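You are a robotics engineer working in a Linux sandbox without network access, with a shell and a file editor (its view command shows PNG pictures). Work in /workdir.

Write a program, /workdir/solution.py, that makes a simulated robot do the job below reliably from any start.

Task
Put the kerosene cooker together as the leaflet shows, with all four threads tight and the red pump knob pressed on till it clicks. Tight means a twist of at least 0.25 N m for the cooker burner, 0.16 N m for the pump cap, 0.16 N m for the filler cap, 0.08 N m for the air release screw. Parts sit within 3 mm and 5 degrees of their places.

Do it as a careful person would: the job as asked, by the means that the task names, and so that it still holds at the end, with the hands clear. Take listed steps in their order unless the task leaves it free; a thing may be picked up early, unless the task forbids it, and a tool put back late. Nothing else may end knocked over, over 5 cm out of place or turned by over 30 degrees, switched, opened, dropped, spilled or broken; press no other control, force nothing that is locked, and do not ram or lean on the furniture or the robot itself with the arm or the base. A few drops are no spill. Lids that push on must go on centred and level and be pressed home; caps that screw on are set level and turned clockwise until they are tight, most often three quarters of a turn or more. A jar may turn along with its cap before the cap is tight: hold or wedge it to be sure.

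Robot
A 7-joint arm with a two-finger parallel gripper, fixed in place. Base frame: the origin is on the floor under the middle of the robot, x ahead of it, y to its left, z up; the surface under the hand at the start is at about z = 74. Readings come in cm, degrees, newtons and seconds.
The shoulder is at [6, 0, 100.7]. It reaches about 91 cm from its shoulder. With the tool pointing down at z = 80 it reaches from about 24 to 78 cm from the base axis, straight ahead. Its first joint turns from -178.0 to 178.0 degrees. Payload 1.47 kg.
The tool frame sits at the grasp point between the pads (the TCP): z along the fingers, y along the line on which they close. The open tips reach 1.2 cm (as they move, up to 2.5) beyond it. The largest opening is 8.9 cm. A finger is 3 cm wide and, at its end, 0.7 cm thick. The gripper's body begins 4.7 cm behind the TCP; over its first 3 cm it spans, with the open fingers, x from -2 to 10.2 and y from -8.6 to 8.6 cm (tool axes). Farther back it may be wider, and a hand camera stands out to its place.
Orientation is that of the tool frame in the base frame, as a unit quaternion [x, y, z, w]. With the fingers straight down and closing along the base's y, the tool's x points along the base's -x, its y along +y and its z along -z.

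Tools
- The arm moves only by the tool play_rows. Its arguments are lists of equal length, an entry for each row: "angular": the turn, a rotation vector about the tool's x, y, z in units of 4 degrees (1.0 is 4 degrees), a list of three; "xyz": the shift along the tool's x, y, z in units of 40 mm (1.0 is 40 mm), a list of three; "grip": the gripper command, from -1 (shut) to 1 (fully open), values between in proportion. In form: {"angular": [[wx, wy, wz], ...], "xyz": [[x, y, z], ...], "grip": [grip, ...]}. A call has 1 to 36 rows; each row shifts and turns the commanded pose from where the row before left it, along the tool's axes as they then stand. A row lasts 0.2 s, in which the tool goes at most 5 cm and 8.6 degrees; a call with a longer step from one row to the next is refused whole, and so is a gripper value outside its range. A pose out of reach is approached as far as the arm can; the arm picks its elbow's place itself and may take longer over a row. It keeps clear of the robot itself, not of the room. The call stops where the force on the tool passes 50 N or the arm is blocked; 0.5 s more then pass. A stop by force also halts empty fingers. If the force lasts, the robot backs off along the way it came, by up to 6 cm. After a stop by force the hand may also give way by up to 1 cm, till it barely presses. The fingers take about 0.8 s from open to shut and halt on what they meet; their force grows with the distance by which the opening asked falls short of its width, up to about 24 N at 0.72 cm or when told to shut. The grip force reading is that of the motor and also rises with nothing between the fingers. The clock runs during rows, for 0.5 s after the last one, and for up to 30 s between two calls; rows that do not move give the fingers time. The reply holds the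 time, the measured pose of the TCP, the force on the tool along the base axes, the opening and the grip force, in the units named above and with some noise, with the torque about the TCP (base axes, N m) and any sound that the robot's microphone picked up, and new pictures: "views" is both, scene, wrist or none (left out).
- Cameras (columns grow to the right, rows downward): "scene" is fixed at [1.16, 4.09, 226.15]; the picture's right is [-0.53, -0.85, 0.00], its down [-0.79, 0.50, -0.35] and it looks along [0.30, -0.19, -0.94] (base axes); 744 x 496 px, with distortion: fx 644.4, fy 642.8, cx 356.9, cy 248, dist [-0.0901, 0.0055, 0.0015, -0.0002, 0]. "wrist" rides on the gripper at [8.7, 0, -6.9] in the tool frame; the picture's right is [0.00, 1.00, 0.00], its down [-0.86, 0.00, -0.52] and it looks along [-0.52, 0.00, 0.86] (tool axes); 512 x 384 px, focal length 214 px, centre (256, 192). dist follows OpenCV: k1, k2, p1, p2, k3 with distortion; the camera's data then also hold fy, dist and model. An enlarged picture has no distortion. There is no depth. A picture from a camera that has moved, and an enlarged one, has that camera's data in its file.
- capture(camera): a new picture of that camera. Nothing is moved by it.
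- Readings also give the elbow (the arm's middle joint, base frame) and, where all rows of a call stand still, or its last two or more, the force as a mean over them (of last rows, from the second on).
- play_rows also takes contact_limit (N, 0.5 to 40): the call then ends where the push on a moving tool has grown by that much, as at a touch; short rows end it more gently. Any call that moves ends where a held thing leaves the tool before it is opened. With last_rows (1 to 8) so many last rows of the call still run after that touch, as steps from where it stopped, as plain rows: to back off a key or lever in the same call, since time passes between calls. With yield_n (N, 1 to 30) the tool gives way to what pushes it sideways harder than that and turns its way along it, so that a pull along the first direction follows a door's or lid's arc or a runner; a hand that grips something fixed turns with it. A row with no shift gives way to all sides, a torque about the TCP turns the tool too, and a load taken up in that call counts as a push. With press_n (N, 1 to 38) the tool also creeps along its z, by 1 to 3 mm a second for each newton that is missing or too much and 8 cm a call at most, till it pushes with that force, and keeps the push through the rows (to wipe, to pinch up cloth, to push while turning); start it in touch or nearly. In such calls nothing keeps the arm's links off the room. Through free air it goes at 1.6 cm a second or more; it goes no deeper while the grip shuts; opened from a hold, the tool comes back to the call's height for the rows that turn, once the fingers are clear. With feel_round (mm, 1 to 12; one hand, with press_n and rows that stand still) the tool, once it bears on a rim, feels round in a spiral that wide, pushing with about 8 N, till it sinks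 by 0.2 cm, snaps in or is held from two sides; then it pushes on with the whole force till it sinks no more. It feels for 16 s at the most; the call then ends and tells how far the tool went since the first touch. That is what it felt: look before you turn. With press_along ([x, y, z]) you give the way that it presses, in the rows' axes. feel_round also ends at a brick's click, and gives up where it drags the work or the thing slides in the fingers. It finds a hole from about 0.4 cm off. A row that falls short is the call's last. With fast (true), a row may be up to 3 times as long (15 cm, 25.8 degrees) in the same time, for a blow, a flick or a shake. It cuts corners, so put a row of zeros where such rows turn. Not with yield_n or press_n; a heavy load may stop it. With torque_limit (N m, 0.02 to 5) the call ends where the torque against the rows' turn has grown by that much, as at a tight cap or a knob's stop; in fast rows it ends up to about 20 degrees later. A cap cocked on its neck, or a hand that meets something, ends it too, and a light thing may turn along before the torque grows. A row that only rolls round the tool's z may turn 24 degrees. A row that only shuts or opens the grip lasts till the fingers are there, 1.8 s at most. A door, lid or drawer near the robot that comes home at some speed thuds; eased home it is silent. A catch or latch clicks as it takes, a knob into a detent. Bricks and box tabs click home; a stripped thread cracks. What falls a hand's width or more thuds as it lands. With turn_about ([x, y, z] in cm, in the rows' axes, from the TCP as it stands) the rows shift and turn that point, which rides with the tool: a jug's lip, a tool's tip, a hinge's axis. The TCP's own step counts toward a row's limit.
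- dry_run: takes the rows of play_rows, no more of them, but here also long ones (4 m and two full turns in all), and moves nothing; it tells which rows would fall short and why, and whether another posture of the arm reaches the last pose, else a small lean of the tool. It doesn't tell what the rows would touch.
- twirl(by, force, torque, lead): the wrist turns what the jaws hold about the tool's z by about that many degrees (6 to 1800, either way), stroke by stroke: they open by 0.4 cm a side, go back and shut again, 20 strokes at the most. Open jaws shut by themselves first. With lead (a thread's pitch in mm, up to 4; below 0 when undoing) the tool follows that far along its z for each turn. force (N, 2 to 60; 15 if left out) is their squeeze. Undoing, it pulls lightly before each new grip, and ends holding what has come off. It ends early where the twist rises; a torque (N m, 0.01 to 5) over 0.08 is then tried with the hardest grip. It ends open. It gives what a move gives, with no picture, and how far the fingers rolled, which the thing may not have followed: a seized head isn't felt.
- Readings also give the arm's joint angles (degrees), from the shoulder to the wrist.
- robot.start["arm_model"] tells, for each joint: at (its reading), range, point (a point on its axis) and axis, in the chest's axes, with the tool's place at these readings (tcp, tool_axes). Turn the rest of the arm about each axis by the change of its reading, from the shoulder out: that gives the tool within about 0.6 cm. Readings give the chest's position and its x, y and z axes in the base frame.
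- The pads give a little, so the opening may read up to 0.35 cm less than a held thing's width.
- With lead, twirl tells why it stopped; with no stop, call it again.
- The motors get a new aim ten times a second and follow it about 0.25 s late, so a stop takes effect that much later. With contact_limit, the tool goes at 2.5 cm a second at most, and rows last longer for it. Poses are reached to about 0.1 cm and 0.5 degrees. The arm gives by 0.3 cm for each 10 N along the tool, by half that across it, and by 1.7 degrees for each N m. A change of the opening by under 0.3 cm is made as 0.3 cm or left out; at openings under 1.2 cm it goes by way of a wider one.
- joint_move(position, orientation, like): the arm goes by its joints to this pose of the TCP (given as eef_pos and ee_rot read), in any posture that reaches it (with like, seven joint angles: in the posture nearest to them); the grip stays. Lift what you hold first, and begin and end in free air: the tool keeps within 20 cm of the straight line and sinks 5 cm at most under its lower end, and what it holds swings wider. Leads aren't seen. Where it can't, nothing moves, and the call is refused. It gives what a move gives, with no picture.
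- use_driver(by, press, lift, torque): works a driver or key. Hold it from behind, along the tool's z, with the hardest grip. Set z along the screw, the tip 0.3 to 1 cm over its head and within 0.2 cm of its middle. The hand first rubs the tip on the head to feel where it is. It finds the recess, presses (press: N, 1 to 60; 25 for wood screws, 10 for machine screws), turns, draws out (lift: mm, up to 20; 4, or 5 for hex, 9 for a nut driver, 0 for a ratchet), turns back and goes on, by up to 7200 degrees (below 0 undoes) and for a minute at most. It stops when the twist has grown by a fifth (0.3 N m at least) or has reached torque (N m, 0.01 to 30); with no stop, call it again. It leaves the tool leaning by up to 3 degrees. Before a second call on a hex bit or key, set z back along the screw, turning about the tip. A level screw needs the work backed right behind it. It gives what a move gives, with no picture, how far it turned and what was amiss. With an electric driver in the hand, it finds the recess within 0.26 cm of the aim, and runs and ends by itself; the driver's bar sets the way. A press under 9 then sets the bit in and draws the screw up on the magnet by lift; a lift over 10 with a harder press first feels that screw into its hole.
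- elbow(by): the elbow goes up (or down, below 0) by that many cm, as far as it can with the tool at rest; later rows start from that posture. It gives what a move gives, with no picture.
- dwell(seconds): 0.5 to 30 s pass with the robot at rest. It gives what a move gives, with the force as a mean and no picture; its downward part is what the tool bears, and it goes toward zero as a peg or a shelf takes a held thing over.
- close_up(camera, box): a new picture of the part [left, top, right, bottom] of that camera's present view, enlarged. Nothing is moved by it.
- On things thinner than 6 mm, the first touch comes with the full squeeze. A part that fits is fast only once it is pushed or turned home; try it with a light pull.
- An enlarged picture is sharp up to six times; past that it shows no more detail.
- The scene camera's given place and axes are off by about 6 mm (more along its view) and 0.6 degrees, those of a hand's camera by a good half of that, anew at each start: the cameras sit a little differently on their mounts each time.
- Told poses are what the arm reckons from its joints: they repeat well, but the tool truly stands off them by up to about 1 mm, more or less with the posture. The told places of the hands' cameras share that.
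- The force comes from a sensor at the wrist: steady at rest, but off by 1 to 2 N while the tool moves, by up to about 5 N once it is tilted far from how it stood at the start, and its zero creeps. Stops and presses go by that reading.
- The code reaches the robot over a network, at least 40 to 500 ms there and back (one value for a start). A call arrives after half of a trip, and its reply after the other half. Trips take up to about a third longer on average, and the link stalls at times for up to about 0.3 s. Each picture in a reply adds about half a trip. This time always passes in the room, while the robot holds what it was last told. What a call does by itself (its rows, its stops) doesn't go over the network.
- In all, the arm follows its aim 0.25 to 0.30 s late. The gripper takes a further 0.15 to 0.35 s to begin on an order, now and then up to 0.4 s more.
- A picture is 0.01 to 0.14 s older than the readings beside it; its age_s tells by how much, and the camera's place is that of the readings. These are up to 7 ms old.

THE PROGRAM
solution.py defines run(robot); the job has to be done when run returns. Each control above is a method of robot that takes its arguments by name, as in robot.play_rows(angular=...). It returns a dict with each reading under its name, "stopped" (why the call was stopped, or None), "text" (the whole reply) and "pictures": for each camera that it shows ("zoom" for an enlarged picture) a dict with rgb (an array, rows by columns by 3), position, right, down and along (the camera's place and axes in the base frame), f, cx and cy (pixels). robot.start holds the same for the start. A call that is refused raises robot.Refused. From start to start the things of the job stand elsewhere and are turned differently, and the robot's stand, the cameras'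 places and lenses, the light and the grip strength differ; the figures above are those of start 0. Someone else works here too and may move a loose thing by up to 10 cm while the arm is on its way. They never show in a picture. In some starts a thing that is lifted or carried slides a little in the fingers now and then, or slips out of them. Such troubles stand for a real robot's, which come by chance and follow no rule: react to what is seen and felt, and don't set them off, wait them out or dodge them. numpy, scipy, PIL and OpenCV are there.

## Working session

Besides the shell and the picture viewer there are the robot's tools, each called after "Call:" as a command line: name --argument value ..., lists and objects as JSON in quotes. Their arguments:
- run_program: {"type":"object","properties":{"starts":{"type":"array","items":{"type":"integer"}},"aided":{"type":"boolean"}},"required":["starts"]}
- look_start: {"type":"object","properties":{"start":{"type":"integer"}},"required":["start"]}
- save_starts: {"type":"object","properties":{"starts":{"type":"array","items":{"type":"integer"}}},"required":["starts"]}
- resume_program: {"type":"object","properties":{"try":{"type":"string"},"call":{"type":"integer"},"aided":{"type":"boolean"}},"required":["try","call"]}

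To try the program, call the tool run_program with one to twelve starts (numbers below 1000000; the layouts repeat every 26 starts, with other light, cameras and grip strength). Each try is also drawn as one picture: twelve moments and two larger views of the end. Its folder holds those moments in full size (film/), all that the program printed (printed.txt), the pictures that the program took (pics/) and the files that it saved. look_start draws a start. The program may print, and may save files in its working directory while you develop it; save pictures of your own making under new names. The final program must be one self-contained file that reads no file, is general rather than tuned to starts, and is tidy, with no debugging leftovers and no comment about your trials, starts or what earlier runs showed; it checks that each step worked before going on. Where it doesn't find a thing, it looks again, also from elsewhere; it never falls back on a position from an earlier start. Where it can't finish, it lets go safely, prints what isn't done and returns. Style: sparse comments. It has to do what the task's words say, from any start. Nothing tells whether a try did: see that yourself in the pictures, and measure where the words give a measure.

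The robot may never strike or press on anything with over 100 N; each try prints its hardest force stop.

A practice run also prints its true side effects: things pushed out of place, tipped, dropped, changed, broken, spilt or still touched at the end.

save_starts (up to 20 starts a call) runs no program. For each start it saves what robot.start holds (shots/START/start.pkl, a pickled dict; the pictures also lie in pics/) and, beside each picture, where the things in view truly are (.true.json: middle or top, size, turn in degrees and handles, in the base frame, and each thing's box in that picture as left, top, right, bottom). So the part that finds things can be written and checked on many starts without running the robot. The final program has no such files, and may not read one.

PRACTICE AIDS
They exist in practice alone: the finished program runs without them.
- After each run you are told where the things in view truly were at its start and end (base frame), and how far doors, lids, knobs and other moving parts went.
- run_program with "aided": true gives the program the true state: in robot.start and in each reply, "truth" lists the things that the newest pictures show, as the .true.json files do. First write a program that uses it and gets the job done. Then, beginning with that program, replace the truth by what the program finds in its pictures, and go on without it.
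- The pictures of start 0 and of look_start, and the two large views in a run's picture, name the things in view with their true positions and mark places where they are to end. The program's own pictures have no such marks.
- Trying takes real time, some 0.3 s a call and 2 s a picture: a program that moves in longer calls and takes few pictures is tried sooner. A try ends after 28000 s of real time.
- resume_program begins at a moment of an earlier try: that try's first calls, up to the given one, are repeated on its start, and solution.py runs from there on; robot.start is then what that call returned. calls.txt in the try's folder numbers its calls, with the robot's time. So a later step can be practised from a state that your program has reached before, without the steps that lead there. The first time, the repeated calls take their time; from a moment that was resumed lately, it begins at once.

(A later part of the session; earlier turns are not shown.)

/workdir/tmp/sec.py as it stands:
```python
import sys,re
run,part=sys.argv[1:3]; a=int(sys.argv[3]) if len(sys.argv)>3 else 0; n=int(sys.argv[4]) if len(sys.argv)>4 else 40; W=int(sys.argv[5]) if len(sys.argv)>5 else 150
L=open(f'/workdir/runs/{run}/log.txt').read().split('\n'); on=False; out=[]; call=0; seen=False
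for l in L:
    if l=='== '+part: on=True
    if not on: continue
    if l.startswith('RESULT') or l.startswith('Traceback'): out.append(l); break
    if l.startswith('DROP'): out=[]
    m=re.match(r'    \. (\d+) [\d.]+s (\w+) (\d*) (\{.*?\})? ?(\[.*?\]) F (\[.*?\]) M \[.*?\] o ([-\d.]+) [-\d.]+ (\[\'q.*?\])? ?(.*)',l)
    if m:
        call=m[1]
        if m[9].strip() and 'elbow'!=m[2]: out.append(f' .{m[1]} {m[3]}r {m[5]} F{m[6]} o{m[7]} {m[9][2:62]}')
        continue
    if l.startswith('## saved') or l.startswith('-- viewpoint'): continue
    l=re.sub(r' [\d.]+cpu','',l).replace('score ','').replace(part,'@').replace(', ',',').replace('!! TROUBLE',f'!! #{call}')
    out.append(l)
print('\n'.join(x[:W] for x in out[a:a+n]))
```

```bash
cd /workdir && cat src/g_scene.py; cat tmp/devlib.py; cat tmp/stress.py; cat tmp/mkres.sh; cat tmp/sub.py
```

```text
# ---------------------------------------------------------------- where things are, and the ways between them

class Scene:
    def __init__(self, arm):
        self.arm = arm
        self.where = {}
        self.carrier = {}
        self.load = self.grip = None
        self.tint = self.inland = None
        self.failed = []

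    def scenery(self, *left_out):
        places = {**self.where, self.load[0].name: self.held_pose()} if self.load else self.where
        return sum((SHAPES[name].at(T) for name, T in places.items() if name not in left_out), Shape())

    def carried_by(self, name):
        return [rider for rider, carrier in self.carrier.items() if carrier == name]

    def place(self, name, T):
        """Notes where a thing is; what it carries goes with it."""
        if name in self.where:
            for rider in self.carried_by(name):
                self.where[rider] = T @ inverse(self.where[name]) @ self.where[rider]
        else:
            for rider, seat in STOCK.get(name, {}).items():
                self.where[rider], self.carrier[rider] = T @ seat, name
        self.where[name] = T

    def held_pose(self):
        return self.arm.pose @ self.load[1]

    def still_held(self):
        if self.load and self.arm.opening < max(0.2, self.grip.width - 0.6):
            part = self.load[0]
            self.where[part.name], self.load = self.held_pose(), None
            raise Lost(part.name)

    # ---- room to move

    def room(self, poses, balls, scenery):
        """For each pose of the tool, the least gap from the scenery to the balls and the forearm."""
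        points = np.array([np.vstack([apply(T, balls[:, :3]), self.arm.forearm(T)]) for T in poses])
        return (scenery.distance(points) - np.r_[balls[:, 3], [FOREARM] * 3]).min(1)

    def gaps(self, tools, opening, scenery):
        """The same for a hand that comes straight down to each of those poses."""
        return np.min([self.room([raised(T, h) for T in tools], hand_balls(opening), scenery)
                       for h in np.arange(0, 14, 1.5)], 0)

    def best_tool(self, tools, opening, scenery, lift):
        """Of these poses of the tool, the one with most room and reach up to lift above it, and its worth."""
        arm = self.arm
        rated = [(min(arm.slack(T), arm.slack(raised(T, lift))), abs(arm.polar(T)[3]), T) for T in tools]
        rated = [r for r in rated if r[0] > 0.7 and r[1] < 160]
        if not rated:
            return -np.inf, None
        worth = [6 * min(gap - 0.3, 0) + min(gap, 1.5) + 0.3 * min(slack, 3) - yaw / 300
                 - 3 * sum(apart(T, F) < 1 and abs(T[:3, 1] @ F[:3, 1]) > 0.9 for F in self.failed)
                 for gap, (slack, yaw, T) in zip(self.gaps([T for _, _, T in rated], opening, scenery), rated)]
        return max(worth), rated[int(np.argmax(worth))][2]

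    def plan_put(self, part, tool, opening, seat, symmetry):
        """The best pose of the tool that stands the part on the seat, and its worth."""
        nested = [name for name in self.carried_by('body') if apart(self.where[name], seat) < 1 and name != 'pan support']
        return self.best_tool([seat @ pose(R=turn('z', a)) @ tool for a in range(0, 360, symmetry)],
                              opening + 1.2, self.scenery(part.name, *nested), part.entry + 5)

    def plan(self, part, grips, seat, symmetry):
        """The grip, and the tool's pose at the part, with which it is best brought to the seat."""
        here, best = self.where[part.name], (-np.inf, None, None)
        for grip in grips:
            step = 360 if grip.sides and grip.point[0] == 0 else part.symmetry
            repeats = [here @ pose(R=turn('z', a)) for a in range(0, 360, step)]
            for lean in grip.leans:
                for side in grip.sides or (0,):
                    tool = grip.tool(side, lean)
                    worth, take = self.best_tool([R @ tool for R in repeats], grip.width + 1.6,
                                                 self.scenery(part.name), max(7, part.entry + 2))
                    worth += self.plan_put(part, tool, grip.width, seat, symmetry)[0]
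                    worth -= abs(lean) / 12 + abs(grip.point[1]) / 5
                    if worth > best[0]:
                        best = worth, grip, take
                if best[0] > 3.6:
                    return best[1:]
        if best[1] is None:
            raise Trouble(f'the {part.name} is out of reach')
        return best[1:]

    def bulk(self):
        """Balls that wrap the hand and its load, and the scenery without that load."""
        balls = hand_balls(self.arm.opening)
        if not self.load:
            return balls, self.scenery()
        part, held = self.load
        return np.vstack([balls, np.c_[apply(held, part.balls()[:, :3]), part.balls()[:, 3]]]), self.scenery(part.name)

    def from_edge(self, T):
        """How far that place lies within the table's edge."""
        return self.inland[cell(T[:3, 3])]

    def way_round(self, a, b, inward, balls, scenery):
        """Poses up from a, round the shoulder and down to b. A load is lifted no sooner than it has to be."""
        length = np.hypot(np.radians(b[0] - a[0]) * max(a[1], b[1]), b[1] - a[1]) + 2 * abs(inward)
        n = int(max(1, np.ceil(length / 2.8), np.ceil((abs(b[0] - a[0] + b[3] - a[3]) + abs(b[4] - a[4])) / 7.5)))
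        track = np.linspace(a, b, n + 1) - np.outer(np.sin(np.linspace(0, np.pi, n + 1)), [0, inward, 0, 0, 0])
        track[:, 2], track[-1, 2], blocked = a[2], max(a[2], b[2]), np.arange(n + 1)
        while len(blocked) and track[blocked, 2].max() < 122:
            blocked = blocked[self.room([self.arm.drawn_in(p) for p in track[blocked]], balls, scenery) < 2]
            track[blocked, 2] += 2
        heights = np.maximum.accumulate(track[:, 2])
        track[:, 2] = [max(heights[i:] - np.arange(n + 1 - i) * (3 if self.load else 0)) for i in range(n + 1)]
        up, down = ([np.r_[end[:2], z, end[3:]] for z in np.arange(end[2] + 3, top, 3)]
                    for end, top in ((a, track[0, 2]), (b, track[-1, 2])))
        return [self.arm.drawn_in(p) for p in (*up, *track, *down[::-1])]

    def route(self, goal):
        """The lowest clear way to the goal; with a load it keeps over the table."""
        arm, (balls, scenery) = self.arm, self.bulk()

        def worth(way):
            edge = min(self.from_edge(T) for T in way) if self.load else 6
            return 6 * min(self.room(way, balls, scenery).min(), 1.8) + 30 * min(min(map(arm.slack, way)), 0.3) \
                + 2 * min(edge, 6) - np.mean([T[2, 3] for T in way]) / 2 - len(way) / 3

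        way = max((self.way_round(arm.present(), arm.polar(goal), inward, balls, scenery) for inward in (0, 8, 16)),
                  key=worth)
        stops = [arm.pose, *way, goal]
        return [T for A, B in zip(stops, stops[1:]) if np.abs(A - B).max() > 1e-3 for T in between(A, B)]

    def travel(self, goal):
        for _ in range(3):
            way, landing = self.route(goal), []
            while len(way) > 1 and way[-1][2, 3] < min(way[-2][2, 3] - 0.1, TABLE + 28):
                landing.insert(0, way.pop())
            stop = self.arm.follow(way) or self.arm.follow(landing, contact_limit=10)
            self.still_held()
            if stop and not re.search('fell short|left the tool', stop):
                raise Trouble(f'stopped on the way ({stop})')
            self.arm.straighten()
            if self.arm.is_at(goal, 0.6):
                return
        raise Trouble('the arm does not get to its goal')

    # ---- looking

    def overview(self):
        picture = self.arm.overview()
        if self.load:
            picture.hand += self.load[0].shape.at(self.held_pose())
        return picture

    def peer(self, T, height, aside=0):
        """Takes the camera to where it looks down on that place from about that height."""
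        bearing, distance = self.arm.polar(T)[:2]
        near = np.clip(distance - max(0, height - 24), 33, 62)
        self.travel(self.arm.drawn_in(np.array([bearing + aside, near, TABLE + height, 0,
                                                np.clip(1.6 * (distance - near), 0, 25)])))

    def sweep(self, distance=52, height=118, lean=25):
        """Overviews round the arm, as far as the table goes."""
        survey, first = Survey(self.tint), self.arm.present()[0]
        for step in (30, -30):
            bearing = first
            while step > 0 and not survey.views or self.goes_on(survey, bearing + 0.8 * step):
                bearing += step if survey.views else 0
                self.travel(self.arm.from_polar(bearing, distance, height, 0, lean))
                survey.add(self.overview())
        self.tint = survey.table
        return survey

    def goes_on(self, survey, bearing):
        ray = self.arm.shoulder[:2] + np.outer(np.arange(30, 86), turn('z', bearing)[:2, 0])
        return abs(bearing) < 150 and survey.share('bare', 0, ray[None]).sum() > 6

    def note(self, survey, names, catalogue=LOOKS, barred=Shape()):
        """Notes the named things that the survey shows, and gives those that it does not."""
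        missing = []
        for group in ALIKE:
            wanted = [name for name in group if name in names]
            if wanted:
                loads = {name: sum((SHAPES[rider].at(inverse(self.where[name]) @ self.where[rider])
                                    for rider in self.carried_by(name)), Shape()) for name in wanted}
                others = self.scenery(*wanted, *[rider for name in wanted for rider in self.carried_by(name)])
                found = survey.find(loads, others + barred, catalogue, self.where)
                for name, T in found.items():
                    if name == 'holder' and name in self.where and T[:3, 0] @ self.where[name][:3, 0] < 0:
                        T = T @ pose(R=turn('z', 180))
                    self.place(name, T)
                missing += [name for name in wanted if name not in found]
        return missing

    def seek(self, names, catalogue=LOOKS, barred=Shape()):
        """Looks for things near where they last were, then all over the table from several distances."""
        if names[0] in self.where:
            survey = Survey(self.tint)
            for height, aside in ((36, -10), (36, 10), (26, 0))[:3 if catalogue[names[0]][-1].shaft else 2]:
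                self.peer(self.where[names[0]] @ inverse(catalogue[names[0]][0].offset), height, aside)
                survey.add(self.overview())
            names = self.note(survey, names, catalogue, barred)
        for view in ((52, 118, 25), (62, 108, 20), (36, 112, 25)):
            if names:
                names = self.note(self.sweep(*view), names, catalogue, barred)
        if names:
            raise Trouble(f'not found: {", ".join(names)}')

    def calibrate(self):
        """Finds the hand camera's true seat, and the body exactly."""
        arm, body, pictures = self.arm, self.where['body'], []
        bearing, distance = arm.polar(body @ pose([5, 0, 0]))[:2]
        for aside, yaw in ((12, 0), (12, 115), (-12, -115)):
            self.travel(arm.from_polar(bearing + aside, np.clip(distance, 35, 60), TABLE + 31, yaw, 0))
            for fitting in FITTINGS:
                picture = arm.look(apply(body, fitting[1]), 3.2)
                if picture is not None:
                    pictures.append((picture, fitting))
        mount, body = calibrate(pictures, body)
        if np.abs(mount).max() > 2:
            raise Trouble('the views of the body do not agree')
        arm.mount = mount
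        self.place('body', body)

    def sight(self, shape, T, span, owner, **options):
        """Takes a close-up of the shape, which belongs to the thing named owner, and fits it."""
        picture = self.arm.look(apply(T, shape.edges[:, :3]), 0.3 + max(span[:2]))
        if picture is None:
            return Match([], shape, T, span)
        return locate([picture], shape, T, span, others=self.scenery(owner), **options)

# ======== dev only
import pickle, os, time, traceback
LOG=open('log.txt','w'); COUNT=[0]; NCALL=[0]
def fmt(x): return np.round(x,2).tolist() if isinstance(x,np.ndarray) else round(float(x),2) if isinstance(x,(float,np.floating)) else x
def log(*a): print(*[fmt(x) for x in a],file=LOG,flush=True)
class Counted:
    def __init__(s,r): s.r=r; s.start=r.start; s.Refused=r.Refused
    def __getattr__(s,n):
        def f(**k):
            NCALL[0]+=1
            return getattr(s.r,n)(**k)
        return f
_init=Arm.__init__
def init(self,robot): _init(self,Counted(robot))
Arm.__init__=init
_call=Arm.call
SKIP=('clock','eef_pos','ee_rot','wrist_force','moment','opening','finger_force','joint angles','elbow','chest position','chest axes',"joints allow a turn about the tool's z of",'mean force')
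def call(self,name,**k):
    r=_call(self,name,**k)
    extra=[l[:46] if l.startswith('stopped in row') and 'as much as was asked' in l else l for l in r['text'].split('\n') if l.split(':')[0] not in SKIP]
    log('    .',NCALL[0],f"{r['clock']}s",name.replace('play_',''),len(k.get('xyz',[])) or '',{a:b for a,b in k.items() if a not in('xyz','angular','grip','position','orientation','like','seconds','press_along')} or '',r['eef_pos'],'F',r.get('mean force',r['wrist_force']),'M',r['moment'],'o',r['opening'],r['finger_force'],['q']+[round(x) for x in r['joint angles']] if len(k.get('xyz',[]))>8 and len(k)==3 or name in('joint_move','elbow') else '',extra or '')
    return r
Arm.call=call
_locate=locate
def locate(pictures,shape,T,span,pivot=None,others=Shape(),**k):
    m=_locate(pictures,shape,T,span,pivot=pivot,others=others,**k); COUNT[0]+=1
    name=[k for k,v in {**SHAPES,**{a:b[0] for a,b in MARKS.items()},'spigot':SPIGOT,'ends':LEG_ENDS,**{k+'@':v[-1].shape for k,v in FALLEN.items()}}.items() if v is shape] or ['?']
    log('  fit',COUNT[0],name[0],'score',m.score,'n',m.count,'x',m.x[m.span>0],'at',m.pose[:3,3],*(['tilt',round(tilt(m.pose))] if tilt(m.pose)>20 else []))
    for j,p in enumerate(pictures[:4]):
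        im=p.rgb[:,:,::-1].copy()
        for u in p.project(apply(m.pose,p.outline(shape,m.pose,others)[:,:3])): cv2.circle(im,tuple(np.round(u).astype(int)),1,(255,255,0),-1)
        cv2.imwrite(f'f{COUNT[0]:03d}_{j}_{name[0].replace(" ","")}.jpg',im)
    pickle.dump(([(cv2.imencode('.png',p.rgb)[1],p.f,p.centre,p.told,p.camera,p.hand.solids) for p in pictures],name[0],T,span,pivot,others.solids,m.pose),open(f'f{COUNT[0]:03d}.pkl','wb'))
    return m
def save(job,tag):
    a={k:v for k,v in job.arm.__dict__.items() if k not in('robot','state')}; j={k:v for k,v in job.__dict__.items() if k!='arm'}
    j['grip']=None; j['load']=j['load'] and (j['load'][0].name,j['load'][1]); a['lens']=dict(a['lens'])
    pickle.dump((a,j,NCALL[0]),open(f's{NCALL[0]:04d}.pkl','wb')); log('## saved',tag,NCALL[0])
def restore(robot,path):
    a,j,NCALL[0]=pickle.load(open(path,'rb')); arm=Arm.__new__(Arm); arm.__dict__.update(a); arm.robot=Counted(robot); arm.state=robot.start
    job=Job(arm); job.__dict__.update(j); job.load=job.load and (PART[job.load[0]],job.load[1]); job.grip=job.load and job.load[0].grip; return job
def logged(cls,name,show=lambda a,r:''):
    f=getattr(cls,name)
    def g(self,*a,**k):
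        t=time.process_time(); r=f(self,*a,**k); log('--',name,*[getattr(x,'name',x) for x in a if isinstance(x,(Part,str))],show(self,r),f'{time.process_time()-t:.1f}cpu'); return r
    setattr(cls,name,g)
logged(Scene,'plan',lambda s,r:(r[0].point,fmt(np.round(s.arm.polar(r[1])))))
logged(Scene,'calibrate',lambda s,r:(fmt(s.arm.mount),fmt(s.where['body'][:2,3]),fmt(heading(s.where['body'][:3,0]))))
_note0=Scene.note
def note0(self,survey,names,*a):
    t=time.process_time(); r=_note0(self,survey,names,*a)
    log('-- note',NCALL[0],'missing',r,{k:fmt(np.round(self.where[k][:2,3],1))+[round(heading(self.where[k][:3,0])),round(tilt(self.where[k]))] for k in names if k not in r},f'{time.process_time()-t:.0f}cpu'); return r
Scene.note=note0

logged(Job,'viewpoint',lambda s,r:fmt(np.round(s.arm.polar(r),1)))
_note=Scene.note
def note(self,survey,names,*a):
    w=dict(self.where); c=dict(self.carrier); r=_note(self,survey,names,*a)
    pickle.dump(([(cv2.imencode('.jpg',p.rgb,[cv2.IMWRITE_JPEG_QUALITY,98])[1],p.f,p.centre,p.told,p.camera,p.hand.solids) for p,_ in survey.views],survey.table,names,w,c,dict(self.where)),open(f'n{NCALL[0]:04d}_{len(names)}.pkl','wb')); return r
Scene.note=note
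_do=Job.do
def do(self,part):
    log('==',part.name)
    try: _do(self,part)
    except Exception: log(traceback.format_exc()); raise
    save(self,'done '+part.name)
Job.do=do
_prep=Job.prepare
def prep(self):
    try: _prep(self)
    except Exception: log(traceback.format_exc()); raise
    save(self,'prepared')
logged(Job,'free_spot',lambda s,r:fmt(np.round(r[:2,3],1)))
logged(Job,'tighten',lambda s,r:{k:round(v) for k,v in s.turned.items() if v})
Job.prepare=prep
_rec=Job.recover
def rec(self,trouble): log('!! TROUBLE' if trouble else '== END',trouble); save(self,'trouble'); _rec(self,trouble)
Job.recover=rec
_run=run
def run(robot):
    try: _run(robot)
    except Exception: log(traceback.format_exc()); print(traceback.format_exc()[-300:])
    log('cpu',time.process_time())

TN={'spirit cup':'spirit cup','burner':'cooker burner','inner cap':'inner burner cap','outer cap':'outer burner cap','wind ring':'wind ring','pan support':'pan support','filler cap':'filler cap','plunger':'pump plunger','pump cap':'pump cap','knob':'pump knob','air screw':'air release screw',**{l:'cooker leg' for l in LEGS}}
NEEDS={'inner cap':['burner'],'outer cap':['burner'],'wind ring':['burner'],'pan support':LEGS,'pump cap':['plunger'],'knob':['plunger']}
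TODROP=set(); RNG=[None]; OUT={}
def truth_of(job,name,near):
    for cam in ('wrist','scene'):
        r=job.arm.robot.capture(camera=cam)
        if cam=='wrist': cv2.imwrite(f'drop_{name.replace(" ","")}.png',r['pictures']['wrist']['rgb'][:,:,::-1])
        ts=[t for t in r['truth'] if t['name']==TN[name]]
        if name in LEGS: ts=[t for t in ts if all(np.hypot(*(np.array(t['centre'][:2])-job.where[l][:2,3]))>0.8 or t['tilt']>20 for l in LEGS if l!=name)]
        if ts: return min(ts,key=lambda t:np.hypot(*(np.array(t['centre'][:2])-near)))
_put_on=Job.put_on
def put_on(job,part):
    if part.name not in TODROP: return _put_on(job,part)
    TODROP.discard(part.name); arm=job.arm; rng=RNG[0]
    _,put=job.plan_put(part,inverse(job.load[1]),arm.opening,job.where['body']@part.seat,part.symmetry)
    way=job.route(job.viewpoint(put))
    k=int(rng.integers(1,max(2,min(len(way)-1,30)))); P=way[:k+3]
    path=[arm.pose]+P; steps=[inverse(A)@B for A,B in zip(path,path[1:])]
    g=float(np.clip(2*(part.grip.width+1.0)/WIDEST-1,-1,1))
    arm.call('play_rows',xyz=[(s[:3,3]/4).tolist() for s in steps],angular=[(Rotation.from_matrix(s[:3,:3]).as_rotvec(degrees=True)/4).tolist() for s in steps],grip=[-1]*(k-1)+[g]*(len(P)-k+1))
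    at=job.held_pose(); arm.grip=g; job.where[part.name]=at; job.load=None
    arm.rise(np.clip(TABLE+34-arm.pose[2,3],1,14)); arm.call('dwell',seconds=2); arm.open(0)
    t=truth_of(job,part.name,at[:2,3])
    if t:
        c=np.array(t['centre'])
        OUT[part.name]=f"tilt {t['tilt']} cz {c[2]-74:.1f} gap {job.scenery(part.name).distance(c):.1f} went {np.hypot(*(c[:2]-at[:2,3])):.0f}"
        log('DROP',part.name,OUT[part.name],'at',c,'inbody',np.round(apply(inverse(job.where['body']),c)[:2]))
    else: OUT[part.name]='unseen'; log('DROP',part.name,'unseen')
    raise Lost(part.name)
Job.put_on=put_on
def stress(job,parts):
    failed=[]
    for part in parts:
        if set(NEEDS.get(part.name,[]))&set(failed): failed.append(part.name); continue
        t0=job.arm.state['clock']
        try: job.do(part); res='ok'
        except Exception as e:
            res='FAILED '+str(e)[:50]; failed.append(part.name)
            try: job.withdraw()
            except Exception: log(traceback.format_exc())
            if job.load: job.arm.open(8); job.load=None
            if job.where[part.name][2,3]>TABLE+6: job.where[part.name]=standing(-40,-100)
        log('RESULT',part.name,OUT.get(part.name,'-'),'=>',res,round(job.arm.state['clock']-t0),'s')
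import sys
def run(robot):
    sys.stdout=LOG
    try: main(robot)
    except BaseException: log(traceback.format_exc())
def main(robot):
    job=Job(Arm(robot)); job.prepare(); RNG[0]=np.random.default_rng(int(abs(job.where['body'][0,3])*1000))
    TODROP.update(n for n in PART if RNG[0].random()<{'pan support':.3,'air screw':.5}.get(n,.5 if n in LEGS else .8))
    stress(job,PARTS); job.withdraw()
#!/bin/sh
# mkres.sh state.pkl 'python lines using job'
cd /workdir; cat tmp/devlib.py > tmp/dev_cur.py; cat >> tmp/dev_cur.py <<EOT

def body(job):
$2
def run(robot):
    job=restore(robot,'/workdir/$1')
    try: body(job)
    except Exception: log(traceback.format_exc()); print(traceback.format_exc()[-300:])
    job.withdraw()
EOT
./build.sh tmp/dev_cur.py
def sub(f,a,b):
    s=open(f).read(); assert s.count(a)==1,(f,a,s.count(a)); open(f,'w').write(s.replace(a,b))
def cut(f,a,b,new):
    s=open(f).read(); assert s.count(a)==1,(f,a,s.count(a)); i=s.index(a); j=s.index(b,i+1); open(f,'w').write(s[:i]+new+s[j:])
GEO,B,C,D,A,F,G,H=[f'/workdir/src/{n}.py' for n in 'a_geometry b_things c_pictures d_survey e_arm f_parts g_scene h_job'.split()]
L='/workdir/tmp/devlib.py'
```

```bash
cd /workdir && sed -n 1,275p src/h_job.py
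```

```text
# ---------------------------------------------------------------- the job

class Job(Scene):
    def __init__(self, arm):
        super().__init__(arm)
        self.grasp = None
        self.turned, self.drawn = {}, False

    def prepare(self):
        survey = self.sweep()
        if self.note(survey, ['body']):
            self.seek(['body'])
        self.calibrate()
        for picture, _ in survey.views:
            picture.camera = picture.told @ twist(self.arm.mount)
        self.inland = survey.table_top()
        missing = self.note(survey, [name for name in LOOKS if name != 'body'])
        if set(missing) - {'leaflet'}:
            self.seek([name for name in missing if name != 'leaflet'])

    def draw_near(self):
        """Slides the body a little towards the arm if an upright hand would not reach the tank's threads."""
        arm, body = self.arm, self.where['body']
        bearing, far = max((arm.polar(body @ pose([*s, 0]))[:2] for s in (VALVE, PUMP)), key=lambda p: p[1])
        if far < 68.5 or self.drawn:
            return
        others = self.scenery('body', *self.carried_by('body'))
        rim = lines([(-8.6, -8.6, 0.5), (22.3, -9.7, 0.5), (22.3, 9.7, 0.5), (-8.6, 8.6, 0.5)], 1, True)[:, :3]
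        shift = max((turn('z', bearing + aside) @ [-min(far - 66, 4.3), 0, 0] for aside in (0, 15, -15, 30, -30)),
                    key=lambda s: round(min(others.distance(apply(body, rim) + s).min(), 0.5), 1))
        neck = body @ pose([*FILLER, 0])
        takes = [neck @ NECK.tool(bearing - heading(body[:3, 0]), lean) for lean in NECK.leans]
        take = next(T for T in takes if arm.slack(raised(T, 7)) > 0.7)
        arm.open(NECK.width + 1.6)
        self.travel(raised(take, 7))
        take = pose([*self.find_mark('filler') - neck[:2, 3], 0]) @ take
        arm.edge_to(raised(take, 2))
        self.close_on(take, NECK.width, 'body')
        arm.move(pose(shift) @ take, 0.2)
        self.drawn = True
        arm.open(NECK.width + 1.6)
        arm.rise(6)
        self.seek(['body'])

    # ---- taking hold and letting go

    def sight_part(self, part, span):
        T = self.where[part.name]
        lie = part.lie(T)
        spin = 8 if lie and lie.spin or part.shape is AIR_SCREW else 2 if part.shape is PAN_SUPPORT else 0
        pivot = pose((T @ inverse(lie.rest) if lie else T)[:3, 3])
        return self.sight((lie or part).shape, T, [span, span, 0, 0, 0, spin * span], part.name, pivot=pivot)

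    def check(self, part, span):
        """Looks closely at a part that is about to be taken."""
        if part.shape is LEG and part.lie(self.where[part.name]):  # its shadow has sharper edges than it has
            return self.where[part.name]
        match = self.sight_part(part, span)
        if not match.clear:
            raise Lost(part.name)
        self.where[part.name] = match.pose
        return match.pose

    def close_on(self, take, width, name):
        arm = self.arm
        arm.settle(take)
        arm.move(take, 0.3, contact_limit=6)
        if arm.pose[2, 3] > take[2, 3] + 0.3:
            raise Lost(name)
        arm.open(0)
        if abs(arm.opening - width) > 0.4:
            arm.open(max(width, arm.opening) + 1.6)
            raise Lost(name)

    def pick(self, part, grip, take):
        arm, T = self.arm, self.where[part.name]
        tool = inverse(T) @ take
        clear = (part.lie(T) or part).shape.at(T).edges[:, 2].max() - apply(take, [0, 0, 2.5])[2]
        arm.open(grip.width + 1.6)
        self.travel(raised(take, max(7, clear + 2)))
        take = self.check(part, 1.2) @ tool
        self.failed.append(take)
        arm.edge_to(raised(take, clear + 1))
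        self.close_on(self.check(part, 0.4) @ tool, grip.width, part.name)
        self.failed.clear()
        self.grasp = inverse(pose(arm.pose[:3, 3], hand_axes(*hand_angles(arm.pose)))) @ self.where[part.name]
        self.load, self.grip, self.turned[part.name] = (part, self.grasp), grip, 0
        self.carrier.pop(part.name, None)
        if isinstance(part.lie(T), Rod):
            self.draw_out()
        if arm.rise(5, 1.0):
            arm.rest()
        self.still_held()

    def draw_out(self):
        """Slides the held part out from under what overhangs it."""
        here, (balls, scenery) = self.arm.pose, self.bulk()

        def worth(goal):
            way = between(here, goal, 1) + [raised(goal, h) for h in range(1, 10)]
            return np.minimum(self.room(way, balls, scenery) + 0.3, 0).sum() - apart(goal, here) / 20

        goals = [pose(turn('z', a) @ [far, 0, 0.2]) @ here for far in (0, 2, 4, 7) for a in range(0, 360, 30)]
        self.arm.move(max(goals, key=worth), 0.5, contact_limit=10)

    def in_hand(self):
        """Looks at how the part sits between the fingers: as it was taken, sunk and tipped, or slid any way."""
        arm, part = self.arm, self.load[0]
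        arm.rest()
        self.still_held()
        T = arm.pose @ self.grasp
        if part.shape is LEG and arm.opening < 1:  # it has slid down, and the fingers have caught its spigot
            T = raised(T, part.grip.low - 12.85)
        pad = pose(apply(arm.pose, [0, 0, finger_tip(arm.opening) - 0.7]), turn('z', hand_angles(arm.pose)[0]))
        best = self.sight((part.lie(T) or part).shape, T, [0, 0.12, 0, 0, 0, 0], part.name, pivot=pad)
        sunk, slid = (locate(best.pictures, best.shape, T, [x, 0.12, 1.2, 0, 12, 0], pivot=pad, others=best.others,
                             cost=[0.35, 0, 0.1, 0, 0.025, 0]) for x in (0, 0.8))
        if sunk.score > max(best.score, CLEAR) and (abs(sunk.x[2]) > 0.12 or abs(sunk.x[4]) > 1.5):
            best = sunk
        if slid.score > max(best.score + 0.08, CLEAR):
            best = slid
        self.load = part, inverse(arm.pose) @ best.pose

    def release(self, T):
        self.where[self.load[0].name], self.load = T, None
        self.arm.open(self.arm.opening + 1.2)

    # ---- setting parts in their places

    def mark(self, name):
        """The shape and pose of a fitting of the body or a part on it, and the thing that it belongs to."""
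        if name in MARKS:
            shape, (x, y, _) = MARKS[name]
            return shape, self.where['body'] @ pose([x, y, 0]), 'body'
        return SPIGOT if name in LEGS else SHAPES[name], self.where[name], name

    def find_mark(self, name):
        shape, T, owner = self.mark(name)
        match = self.sight(shape, T, [1, 1, 0, 0, 0, 0], owner)
        if not match.clear:
            raise Lost('body')
        if owner in ('body', 'burner'):
            self.place('body', pose(match.pose[:3, 3] - T[:3, 3]) @ self.where['body'])
        return match.pose[:2, 3]

    def viewpoint(self, put):
        """A pose of the tool over put from which the held part leaves its marks in sight."""
        (part, held), (balls, scenery) = self.load, self.bulk()
        lowest, ahead, rated = np.clip(2.2 + 1.6 * part.radius, 4.5, 7), turn('z', hand_angles(put)[0])[:, 0], []
        for back, extra in itertools.product((0, 1.5, 3, 4.5), (0, 2, 4)):
            G = pose((part.entry + lowest + extra) * UP - back * ahead) @ put
            eye, blocks = (G @ CAMERA)[:3, 3], (gripper(self.arm.opening) + part.shape.at(held)).at(G)
            seen = []
            for shape, T, owner in map(self.mark, part.marks):
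                points = shape.at(T).outline(eye)[:, :3]
                seen.append(1 - np.mean(blocks.hides(points, eye, True) | self.scenery(owner, part.name).hides(points, eye)))
            gap = self.room(between(raised(put, part.entry + 1), G, 1.5), balls, scenery).min()
            rated.append((min(np.mean(seen), 0.9) - 0.015 * (back + extra) + min(gap - 0.3, self.arm.slack(G) - 0.6, 0), G))
        return max(rated, key=lambda r: r[0])[1]

    def aim(self, part):
        """Looks at what the part goes on, and gives its seat as each of those marks places it."""
        if part.marks is not LEGS:
            spots = [self.find_mark(mark) for mark in part.marks]
            seat = self.where['body'] @ part.seat
            return [pose([*spot, seat[2, 3]], seat[:3, :3]) for spot in spots]
        pairs = []
        for leg in LEGS:
            with contextlib.suppress(Lost):
                pairs.append(((self.where['body'] @ PART[leg].seat)[:2, 3], self.find_mark(leg)))
        if len(pairs) < 2:
            raise Lost('body')
        was, now = np.array(pairs).transpose(1, 0, 2)
        angle = np.angle(np.vdot((was - was.mean(0)) @ [1, 1j], (now - now.mean(0)) @ [1, 1j]), True)
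        return [pose([*now.mean(0), 0], turn('z', angle)) @ pose([*-was.mean(0), 0]) @ self.where['body'] @ part.seat]

    def goal_for(self, seat):
        """The tool's pose that stands the held part on the seat, turned as little as may be."""
        T = self.held_pose()
        R = Rotation.align_vectors([UP], [T[:3, 2]])[0].as_matrix() @ T[:3, :3]
        if self.load[0].shape is PAN_SUPPORT:
            R = seat[:3, :3] @ turn('z', 90 * round(heading((seat[:3, :3].T @ R)[:, 0]) / 90))
        return pose(seat[:3, 3], R) @ inverse(self.load[1])

    def lower(self, goals, entry):
        """Lowers the held part past each mark in turn until it touches; gives how far it stays above its goal."""
        arm = self.arm
        arm.edge_to(raised(goals[0], entry + 0.6))
        for goal in goals:
            arm.settle(goal, self.load[1][:3, 3])
            if arm.sink_to(goal[2, 3] + (-0.8 if goal is goals[-1] else 1.5), 5):
                break
        self.still_held()
        return arm.pose[2, 3] - goals[-1][2, 3]

    def put_on(self, part):
        """Lowers the held part on to its seat, and lets go once it has sunk as far as it should."""
        arm = self.arm
        _, put = self.plan_put(part, inverse(self.load[1]), arm.opening, self.where['body'] @ part.seat, part.symmetry)
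        if put is None:
            raise Trouble(f'the seat of the {part.name} is out of reach')
        above, play = self.viewpoint(put), 0.25 if part.loose else 0.4
        for attempt in range(3):
            self.travel(above)
            self.in_hand()
            seats = [raised(seat, part.loose) for seat in self.aim(part)]
            goals = [self.goal_for(seat) for seat in seats]
            high = self.lower(goals, part.entry - part.loose)
            if attempt and high > play:
                arm.press(8, feel_round=3)
                self.still_held()
                high = arm.pose[2, 3] - goals[-1][2, 3]
            if -0.65 < high < play:
                self.release(pose(seats[-1][:3, 3], turn('z', heading(self.held_pose()[:3, 0]))))
                self.carrier[part.name] = 'body'
                return
            arm.move(raised(goals[-1], high + 0.1), 0.2)
            arm.rise(part.entry + 1.5, 0.7)
        raise Lost('body')

    def stroke(self, part, degrees, zero):
        """Turns it on by those degrees, slowly near the thread's end; gives whether it has come tight."""
        arm, thread = self.arm, part.thread
        enough = 1.25 * thread.twist + 0.04
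        while degrees > 1:
            free, start = thread.degrees - 60 - self.turned[part.name], arm.present()[3]
            angle, step = (min(degrees, free), 15) if free > 15 else (min(degrees, 140), 4)
            stopped = arm.roll(angle, step, thread.pitch * angle / 360, torque_limit=enough)
            self.turned[part.name] += start - arm.present()[3]
            degrees -= angle
            if stopped:
                for _ in range(12):
                    arm.rest()
                    if arm.state['moment'][2] - zero > enough:
                        return True
                    arm.roll(0.7, 0.35)
                break
        return False

    def tighten(self, part):
        """Turns it clockwise, stroke by stroke, until the wrist feels more than the twist asked."""
        arm, thread, T = self.arm, part.thread, self.where[part.name]
        grip, wide, half = thread.grip or part.grip, part.grip.width + 1.2, thread.stroke / 2
        first = (heading(T[:3, 0]) - arm.polar(T)[0] + 30) % 180 - 30 if thread.grip else half
        level = pose(T[:3, 3]) @ grip.tool(hand_angles(arm.pose)[0], 0)
        arm.open(wide)
        if arm.pose[2, 3] > level[2, 3] + 3:
            self.travel(raised(level, 5))
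        arm.edge_to(level)
        arm.roll(arm.present()[3] - first, 24)
        arm.settle(T)
        for _ in range(int(1.5 * thread.degrees / thread.stroke) + 3):
            zero = arm.state['moment'][2]
            arm.open(0)
            if abs(arm.opening - grip.width) > 0.4:
                break
            if self.stroke(part, arm.present()[3] + half, zero):
                if self.turned[part.name] < thread.stroke / 2:
                    arm.roll(-self.turned[part.name] - 15, 10)
                    arm.open(wide)
                    del self.carrier[part.name]
                    raise Trouble('it sits cocked on its thread')
                self.where[part.name] = pose(raised(T, -thread.depth)[:3, 3], turn('z', hand_angles(arm.pose)[0]))
                arm.open(wide)
                return
            arm.open(wide)
            arm.roll(-180 if thread.grip else arm.present()[3] - half, 24)
        arm.open(wide)
        raise Lost(part.name)

    def press_home(self, part):
        """Presses on its top with the shut fingers until it clicks."""
        arm, T = self.arm, self.where[part.name]
```

```bash
cd /workdir && sed -n 276,530p src/h_job.py
```

```text
        tools = ([pose(T[:3, 3] + part.height * UP, hand_axes(yaw, lean)) @ pose([min(lean, 1.2), 0, -finger_tip(0)])
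                  for yaw in range(0, 360, 15)] for lean in (0, 8, 15))
        tops = (self.best_tool(group, 0, self.scenery(part.name), 1.5)[1] for group in tools)
        top = next((G for G in tops if G is not None), None)
        if top is None:
            raise Trouble(f'the {part.name} is out of reach')
        arm.rise(4, 1.0)
        arm.open(0)
        self.travel(raised(top, 1.5))
        arm.settle(top)
        arm.sink_to(top[2, 3] - 0.6, 4)
        for force in (20, 30, 38):
            if re.search('heard:.*(snap|click)', arm.press(force)['text']):
                arm.rise(1.5, 0.3)
                arm.open(part.grip.width + 1.2)
                self.where[part.name] = raised(T, -part.snap)
                return
        raise Trouble(f'the {part.name} did not click')

    def confirm(self, part):
        """Draws back, and looks whether the part sits in its place."""
        self.arm.rise(6)
        match = self.sight_part(part, 0.7)
        if not match.clear or np.hypot(*match.x[:2]) > 0.4:
            raise Lost(part.name)

    # ---- moving parts on the table

    def frame(self):
        """The legs and the pan support as they will stand."""
        return sum((SHAPES[name].at(self.where['body'] @ PART[name].seat) for name in (*LEGS, 'pan support')), Shape())

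    def flip_room(self, lie, T, scenery):
        """The room that the hand has to turn up a part that lies at T; its foot has to point away from the arm."""
        poses = [raised(G, h) for G in lie.flip_poses(T)[::4] for h in (0.5, 5)]
        _, distance, _, yaw, _ = self.arm.polar(poses[0])
        if distance < 40 or abs(yaw) > 12 or min(map(self.arm.slack, poses)) < 1 or not lie.is_flat(T):
            return -np.inf
        return self.room(poses, hand_balls(lie.lever.width + 1.6), scenery).min()

    def free_spot(self, part):
        """A place near the part with room to take it up again, or to turn it up if it lies."""
        arm, here, scenery, spots = self.arm, self.where[part.name], self.scenery(part.name) + self.frame(), []
        lie, balls = part.lie(here), part.balls()[:, :3]
        for bearing, distance in itertools.product(range(-141, 142, 3), range(45, 64, 3)):
            T = standing(*arm.from_polar(bearing, distance, 0, 0, 0)[:2, 3], bearing - 90)
            edge = self.from_edge(T)
            if edge > 3.5:
                if lie:
                    room, T = self.flip_room(lie, T @ lie.rest, scenery), T @ lie.rest
                else:
                    room = self.gaps([T @ part.grip.tool(90, 0)], part.grip.width + 1.6, scenery)[0]
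                room = min(3, room, scenery.distance(apply(T, balls)).min() - 1)
                spots.append((room + min(edge, 9) / 6 - apart(T, here) / 100, T))
        if not spots:
            raise Trouble('there is no free place on the table')
        return max(spots, key=lambda spot: spot[0])[1]

    def set_down(self, spot):
        arm, put = self.arm, spot @ inverse(self.load[1])
        arm.edge_to(raised(put, 0.8))
        arm.sink_to(put[2, 3] - 0.6, 3)
        self.still_held()
        self.release(spot)
        arm.rise(6, 1.0)

    def lay(self, spot):
        """Takes the held part to that place on the table."""
        self.travel(raised(spot @ inverse(self.load[1]), 5))
        self.in_hand()
        self.set_down(spot)

    def shift(self, part):
        """Carries a part to a free place. One that lies the wrong way round is turned half way only."""
        here, spot = self.where[part.name], self.free_spot(part)
        lie, askew = part.lie(here), wrap(heading(here[:3, 0]) - self.arm.polar(here)[0] + 90)
        symmetry = 360 if lie and lie.spin else part.symmetry
        if symmetry == 360 and abs(askew) > 135:
            spot = spot @ inverse(lie.rest) @ pose(R=turn('z', 90 * np.sign(askew))) @ lie.rest
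        self.pick(part, *self.plan(part, part.carries(here), spot, symmetry))
        _, put = self.plan_put(part, inverse(self.grasp), self.grip.width, spot, symmetry)
        self.lay(spot if put is None else put @ self.grasp)
        self.where[part.name] = spot

    def make_room(self):
        """Moves the parts that the legs and the pan support would hem in."""
        for part in map(PART.get, ('air screw', 'filler cap', 'pump cap', 'knob')):
            here = self.where[part.name]
            grip = part.carries(here)[0]
            if self.frame().distance(here[:3, 3] + 15 * UP) < 12:
                takes = [here @ grip.tool(yaw, lean) for yaw in grip.sides or range(0, 360, 15) for lean in (0, 8, 15)]
                if self.best_tool(takes, grip.width + 1.6, self.frame(), 7)[0] < 1.5:
                    self.shift(part)

    def turn_up(self, part, lie):
        """Takes a lying part with the hand leant one way, and sets it down with the hand leant the other."""
        for least in (2, 0, 0, -np.inf):
            if self.flip_room(lie, self.where[part.name], self.scenery(part.name)) > least:
                break
            self.shift(part)
            if lie.shaft:
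                self.find_loose(part.name)
        take = lie.flip_poses(self.where[part.name])[0]
        self.travel(self.arm.from_polar(*self.arm.polar(raised(take, 9))[:4], 0))
        self.pick(part, lie.lever, take)
        poses = lie.flip_poses(self.where[part.name])
        stop = self.arm.follow([raised(G, 4) for G in poses[1:]])
        self.still_held()
        if stop:
            raise Trouble(f'the {part.name} could not be turned up ({stop})')
        if part.height > 8:
            self.in_hand()
        end = poses[-1] @ inverse(poses[0]) @ self.where[part.name]
        self.set_down(end)
        if tilt(end) > 45:
            self.make_out(part)
        else:
            self.where[part.name] = standing(end[0, 3], end[1, 3], heading(end[:3, 0]))

    # ---- when something is amiss

    def stands_at(self, part, T, carrier):
        """Goes and looks whether the part stands there."""
        self.peer(T, max(24, T[2, 3] - TABLE + part.height + 10))
        match = self.sight(part.shape, T, [0.6, 0.6, 0, 0, 0, 90 if part.shape is AIR_SCREW else 0], part.name)
        if match.score > CLEAR + 0.07:
            self.where[part.name], self.carrier[part.name] = pose(T[:3, 3], match.pose[:3, :3]), carrier
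        return part.name in self.carrier

    def make_out(self, part):
        """Looks from two sides at how a part stands or lies on the table; gives whether it is there."""
        half, pictures, fits = part.height / 2 * UP, [], []
        middle = apply(self.where[part.name], half)
        spot = standing(middle[0], middle[1], self.arm.polar(pose(middle))[0] - 90)
        for aside in (-10, 10):
            self.peer(spot, 23, aside)
            pictures += filter(None, [self.arm.look(middle, 2 + max(part.radius, part.height / 2))])
        for looks in ANY_LOOKS[part.name]:
            if not looks.shaft:
                T = spot @ pose(apply(looks.rest, half) * [-1, -1, 0]) @ looks.rest
                fits.append(locate(pictures, looks.shape, T, [2, 2, 0, 0, 0, looks.spin], pivot=spot,
                                   others=self.scenery(part.name)))
        best = max(fits, key=lambda match: match.score)
        self.where[part.name] = best.pose
        return best.score > CLEAR

    def make_out_rod(self, part, rod):
        """Lets close-ups of a long part's ends decide which way round it lies; gives whether it is there."""
        half, pictures = np.mean(rod.shaft), []
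        pivot = self.where[part.name] @ pose(half * UP)
        for height, aside in ((27, 0), (18, 0)):
            self.peer(pivot, height, aside)
            pictures += filter(None, [self.arm.look(apply(pivot, z * UP), 2.6) for z in (1 - half, half - 1)])
        fits = [locate(pictures, rod.ends, pivot @ pose(R=turn('y', way)) @ pose(-half * UP), [0.3, 0.3, 1.5, 0, 0, 0],
                       pivot=pivot, others=self.scenery(part.name)) for way in (0, 180)]
        best = max(fits, key=lambda match: match.score)
        T = best.placed(best.x * [0, 0, 1, 0, 0, 0])
        self.where[part.name] = rod.flat(T) if rod.is_flat(T) else T
        return best.score > FAINT / 2

    def find_loose(self, name):
        """Looks for a thing on the table, past what only seems to be it."""
        last, barred = self.where[name], Shape()
        for _ in range(3):
            self.seek([name], ANY_LOOKS, barred)
            if len(ANY_LOOKS[name]) == 1:
                return
            part, lie = PART[name], PART[name].lie(self.where[name])
            if self.make_out_rod(part, lie) if isinstance(lie, Rod) else self.make_out(part):
                return
            middle = apply(self.where[name], part.height / 2 * UP)
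            barred += Shape(solids=[tube(2, -1, 12)]).at(standing(middle[0], middle[1]))
            self.where[name] = last
        raise Lost(name)

    def find_again(self, name):
        """Looks for a thing in its place on the body, then in its stand, then on the table."""
        self.carrier.pop(name, None)
        if name in PART:
            seat = raised(self.where['body'] @ PART[name].seat, PART[name].loose)
            if apart(self.where[name], seat) < 6 and self.stands_at(PART[name], seat, 'body'):
                return
        for stand, stock in STOCK.items():
            if name in stock and apart(self.where[name], self.where[stand] @ stock[name]) < 6:
                self.seek([stand])
                if self.stands_at(PART[name], self.where[stand] @ stock[name], stand):
                    return
        self.find_loose(name)

    def recover(self, trouble):
        """Draws back, and looks for what was missed."""
        self.arm.rise(np.clip(TABLE + 30 - self.arm.pose[2, 3], 0.1, 8), 1.0)
        try:
            self.still_held()
        except Lost as lost:
            trouble = lost
        if isinstance(trouble, Lost):
            self.find_again(trouble.name)

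    def withdraw(self):
        """Puts back what is still held, and takes the open hand clear."""
        with contextlib.suppress(Trouble, self.arm.robot.Refused):
            self.recover(None)
            if self.load:
                self.lay(self.where[self.load[0].name])
        if not self.load:
            self.arm.open(WIDEST)
        self.arm.rise(np.clip(TABLE + 32 - self.arm.pose[2, 3], 0.1, 15))

    # ---- the steps

    def fit(self, part):
        if self.load and self.grip is not part.grip:
            self.lay(self.where[self.load[0].name])
        if not self.load and self.carrier.get(part.name) != 'body':
            self.draw_near()
            if part.name == LEGS[0]:
                self.make_room()
            for _ in range(3):
                if lie := part.lie(self.where[part.name]):
                    self.turn_up(part, lie)
            self.pick(part, *self.plan(part, [part.grip], self.where['body'] @ part.seat, part.symmetry))
        if self.load:
            self.put_on(part)
        if part.thread:
            self.tighten(part)
        if part.snap:
            self.press_home(part)
        self.confirm(part)

    def do(self, part):
        trouble = None
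        for _ in range(8):
            try:
                if trouble:
                    self.recover(trouble)
                return self.fit(part)
            except Trouble as new:
                print(f'{part.name}: {new}')
                trouble = new
        raise trouble


def run(robot):
    job, left = Job(Arm(robot)), list(PARTS)
    try:
        job.prepare()
        while left:
            job.do(left[0])
            left.pop(0)
        print('The cooker is put together.')
    except Exception as trouble:
        print(f'Stopped: {trouble}. Not fitted: {", ".join(part.name for part in left)}.')
    job.withdraw()
```

```bash
cd /workdir && grep RESULT runs/044_start*/log.txt | cut -c6-150 | grep -v ' ok ' ; python3 tmp/sec.py runs/044_start13 'leg 4' 0 70 150
```

```text
044_start1/log.txt:RESULT spirit cup tilt 17 cz 1.5 gap 1.5 went 5 => FAILED the spirit cup is not where it was 1352 s
044_start1/log.txt:RESULT outer cap tilt 135 cz 2.3 gap 2.2 went 10 => FAILED the outer cap is not where it was 1356 s
044_start1/log.txt:RESULT leg 3 tilt 103 cz 3.1 gap 1.4 went 4 => FAILED stopped on the way (stopped in row 4: the force on 282 s
044_start1/log.txt:RESULT air screw tilt 69 cz 1.3 gap 4.7 went 6 => FAILED the air screw is not where it was 1150 s
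044_start1/log.txt:RESULT knob tilt 180 cz -73.1 gap 75.3 went 30 => FAILED not found: knob 425 s
044_start12/log.txt:RESULT burner tilt 68 cz 2.2 gap 3.2 went 5 => FAILED something is in the way (stopped in row 8: the for 260 s
044_start12/log.txt:RESULT plunger tilt 0 cz 8.9 gap 5.2 went 7 => FAILED the plunger is not where it was 1238 s
044_start13/log.txt:RESULT inner cap tilt 180 cz 1.2 gap 1.8 went 8 => FAILED the inner cap is not where it was 423 s
044_start13/log.txt:RESULT outer cap tilt 0 cz 5.2 gap 1.6 went 5 => FAILED the outer cap is not where it was 1243 s
044_start13/log.txt:RESULT leg 2 tilt 90 cz 0.6 gap 23.9 went 25 => FAILED the arm does not get to its goal 250 s
044_start13/log.txt:RESULT plunger tilt 98 cz 1.0 gap 3.4 went 9 => FAILED stopped on the way (stopped in row 4: the force on 149 s
044_start14/log.txt:RESULT spirit cup tilt 93 cz 2.7 gap 1.1 went 11 => FAILED the spirit cup is not where it was 729 s
044_start14/log.txt:RESULT burner tilt 180 cz -66.5 gap 68.6 went 33 => FAILED stopped on the way (stopped in row 4: the force on 2440 s
044_start14/log.txt:RESULT air screw tilt 0 cz 1.3 gap 3.3 went 6 => FAILED something is in the way (stopped in row 4: the for 310 s
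044_start14/log.txt:RESULT filler cap unseen => FAILED the filler cap is not where it was 1701 s
044_start14/log.txt:RESULT plunger tilt 91 cz 0.8 gap 6.9 went 3 => FAILED the plunger is not where it was 1090 s
044_start15/log.txt:RESULT inner cap tilt 0 cz 1.2 gap 2.2 went 6 => FAILED the inner cap is not where it was 434 s
044_start15/log.txt:RESULT outer cap tilt 90 cz 1.9 gap 2.1 went 8 => FAILED something is in the way (stopped in row 3: the for 190 s
044_start15/log.txt:RESULT leg 2 tilt 90 cz 1.3 gap 0.3 went 6 => FAILED the arm does not get to its goal 2058 s
044_start15/log.txt:RESULT air screw tilt 90 cz 0.8 gap 6.2 went 4 => FAILED the air screw is not where it was 1206 s
044_start15/log.txt:RESULT plunger tilt 91 cz -73.2 gap 80.4 went 42 => FAILED the plunger is not where it was 986 s
044_start17/log.txt:RESULT knob tilt 180 cz 0.9 gap 2.8 went 22 => FAILED stopped on the way (stopped in row 4: the force on 168 sTraceback (most recent call last):
  File "/workdir/tmp/sec.py", line 3, in <module>
    L=open(f'/workdir/runs/{run}/log.txt').read().split('\n'); on=False; out=[]; call=0; seen=False
      ~~~~^^^^^^^^^^^^^^^^^^^^^^^^^^^^^^^^
FileNotFoundError: [Errno 2] No such file or directory: '/workdir/runs/runs/044_start13/log.txt'
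```

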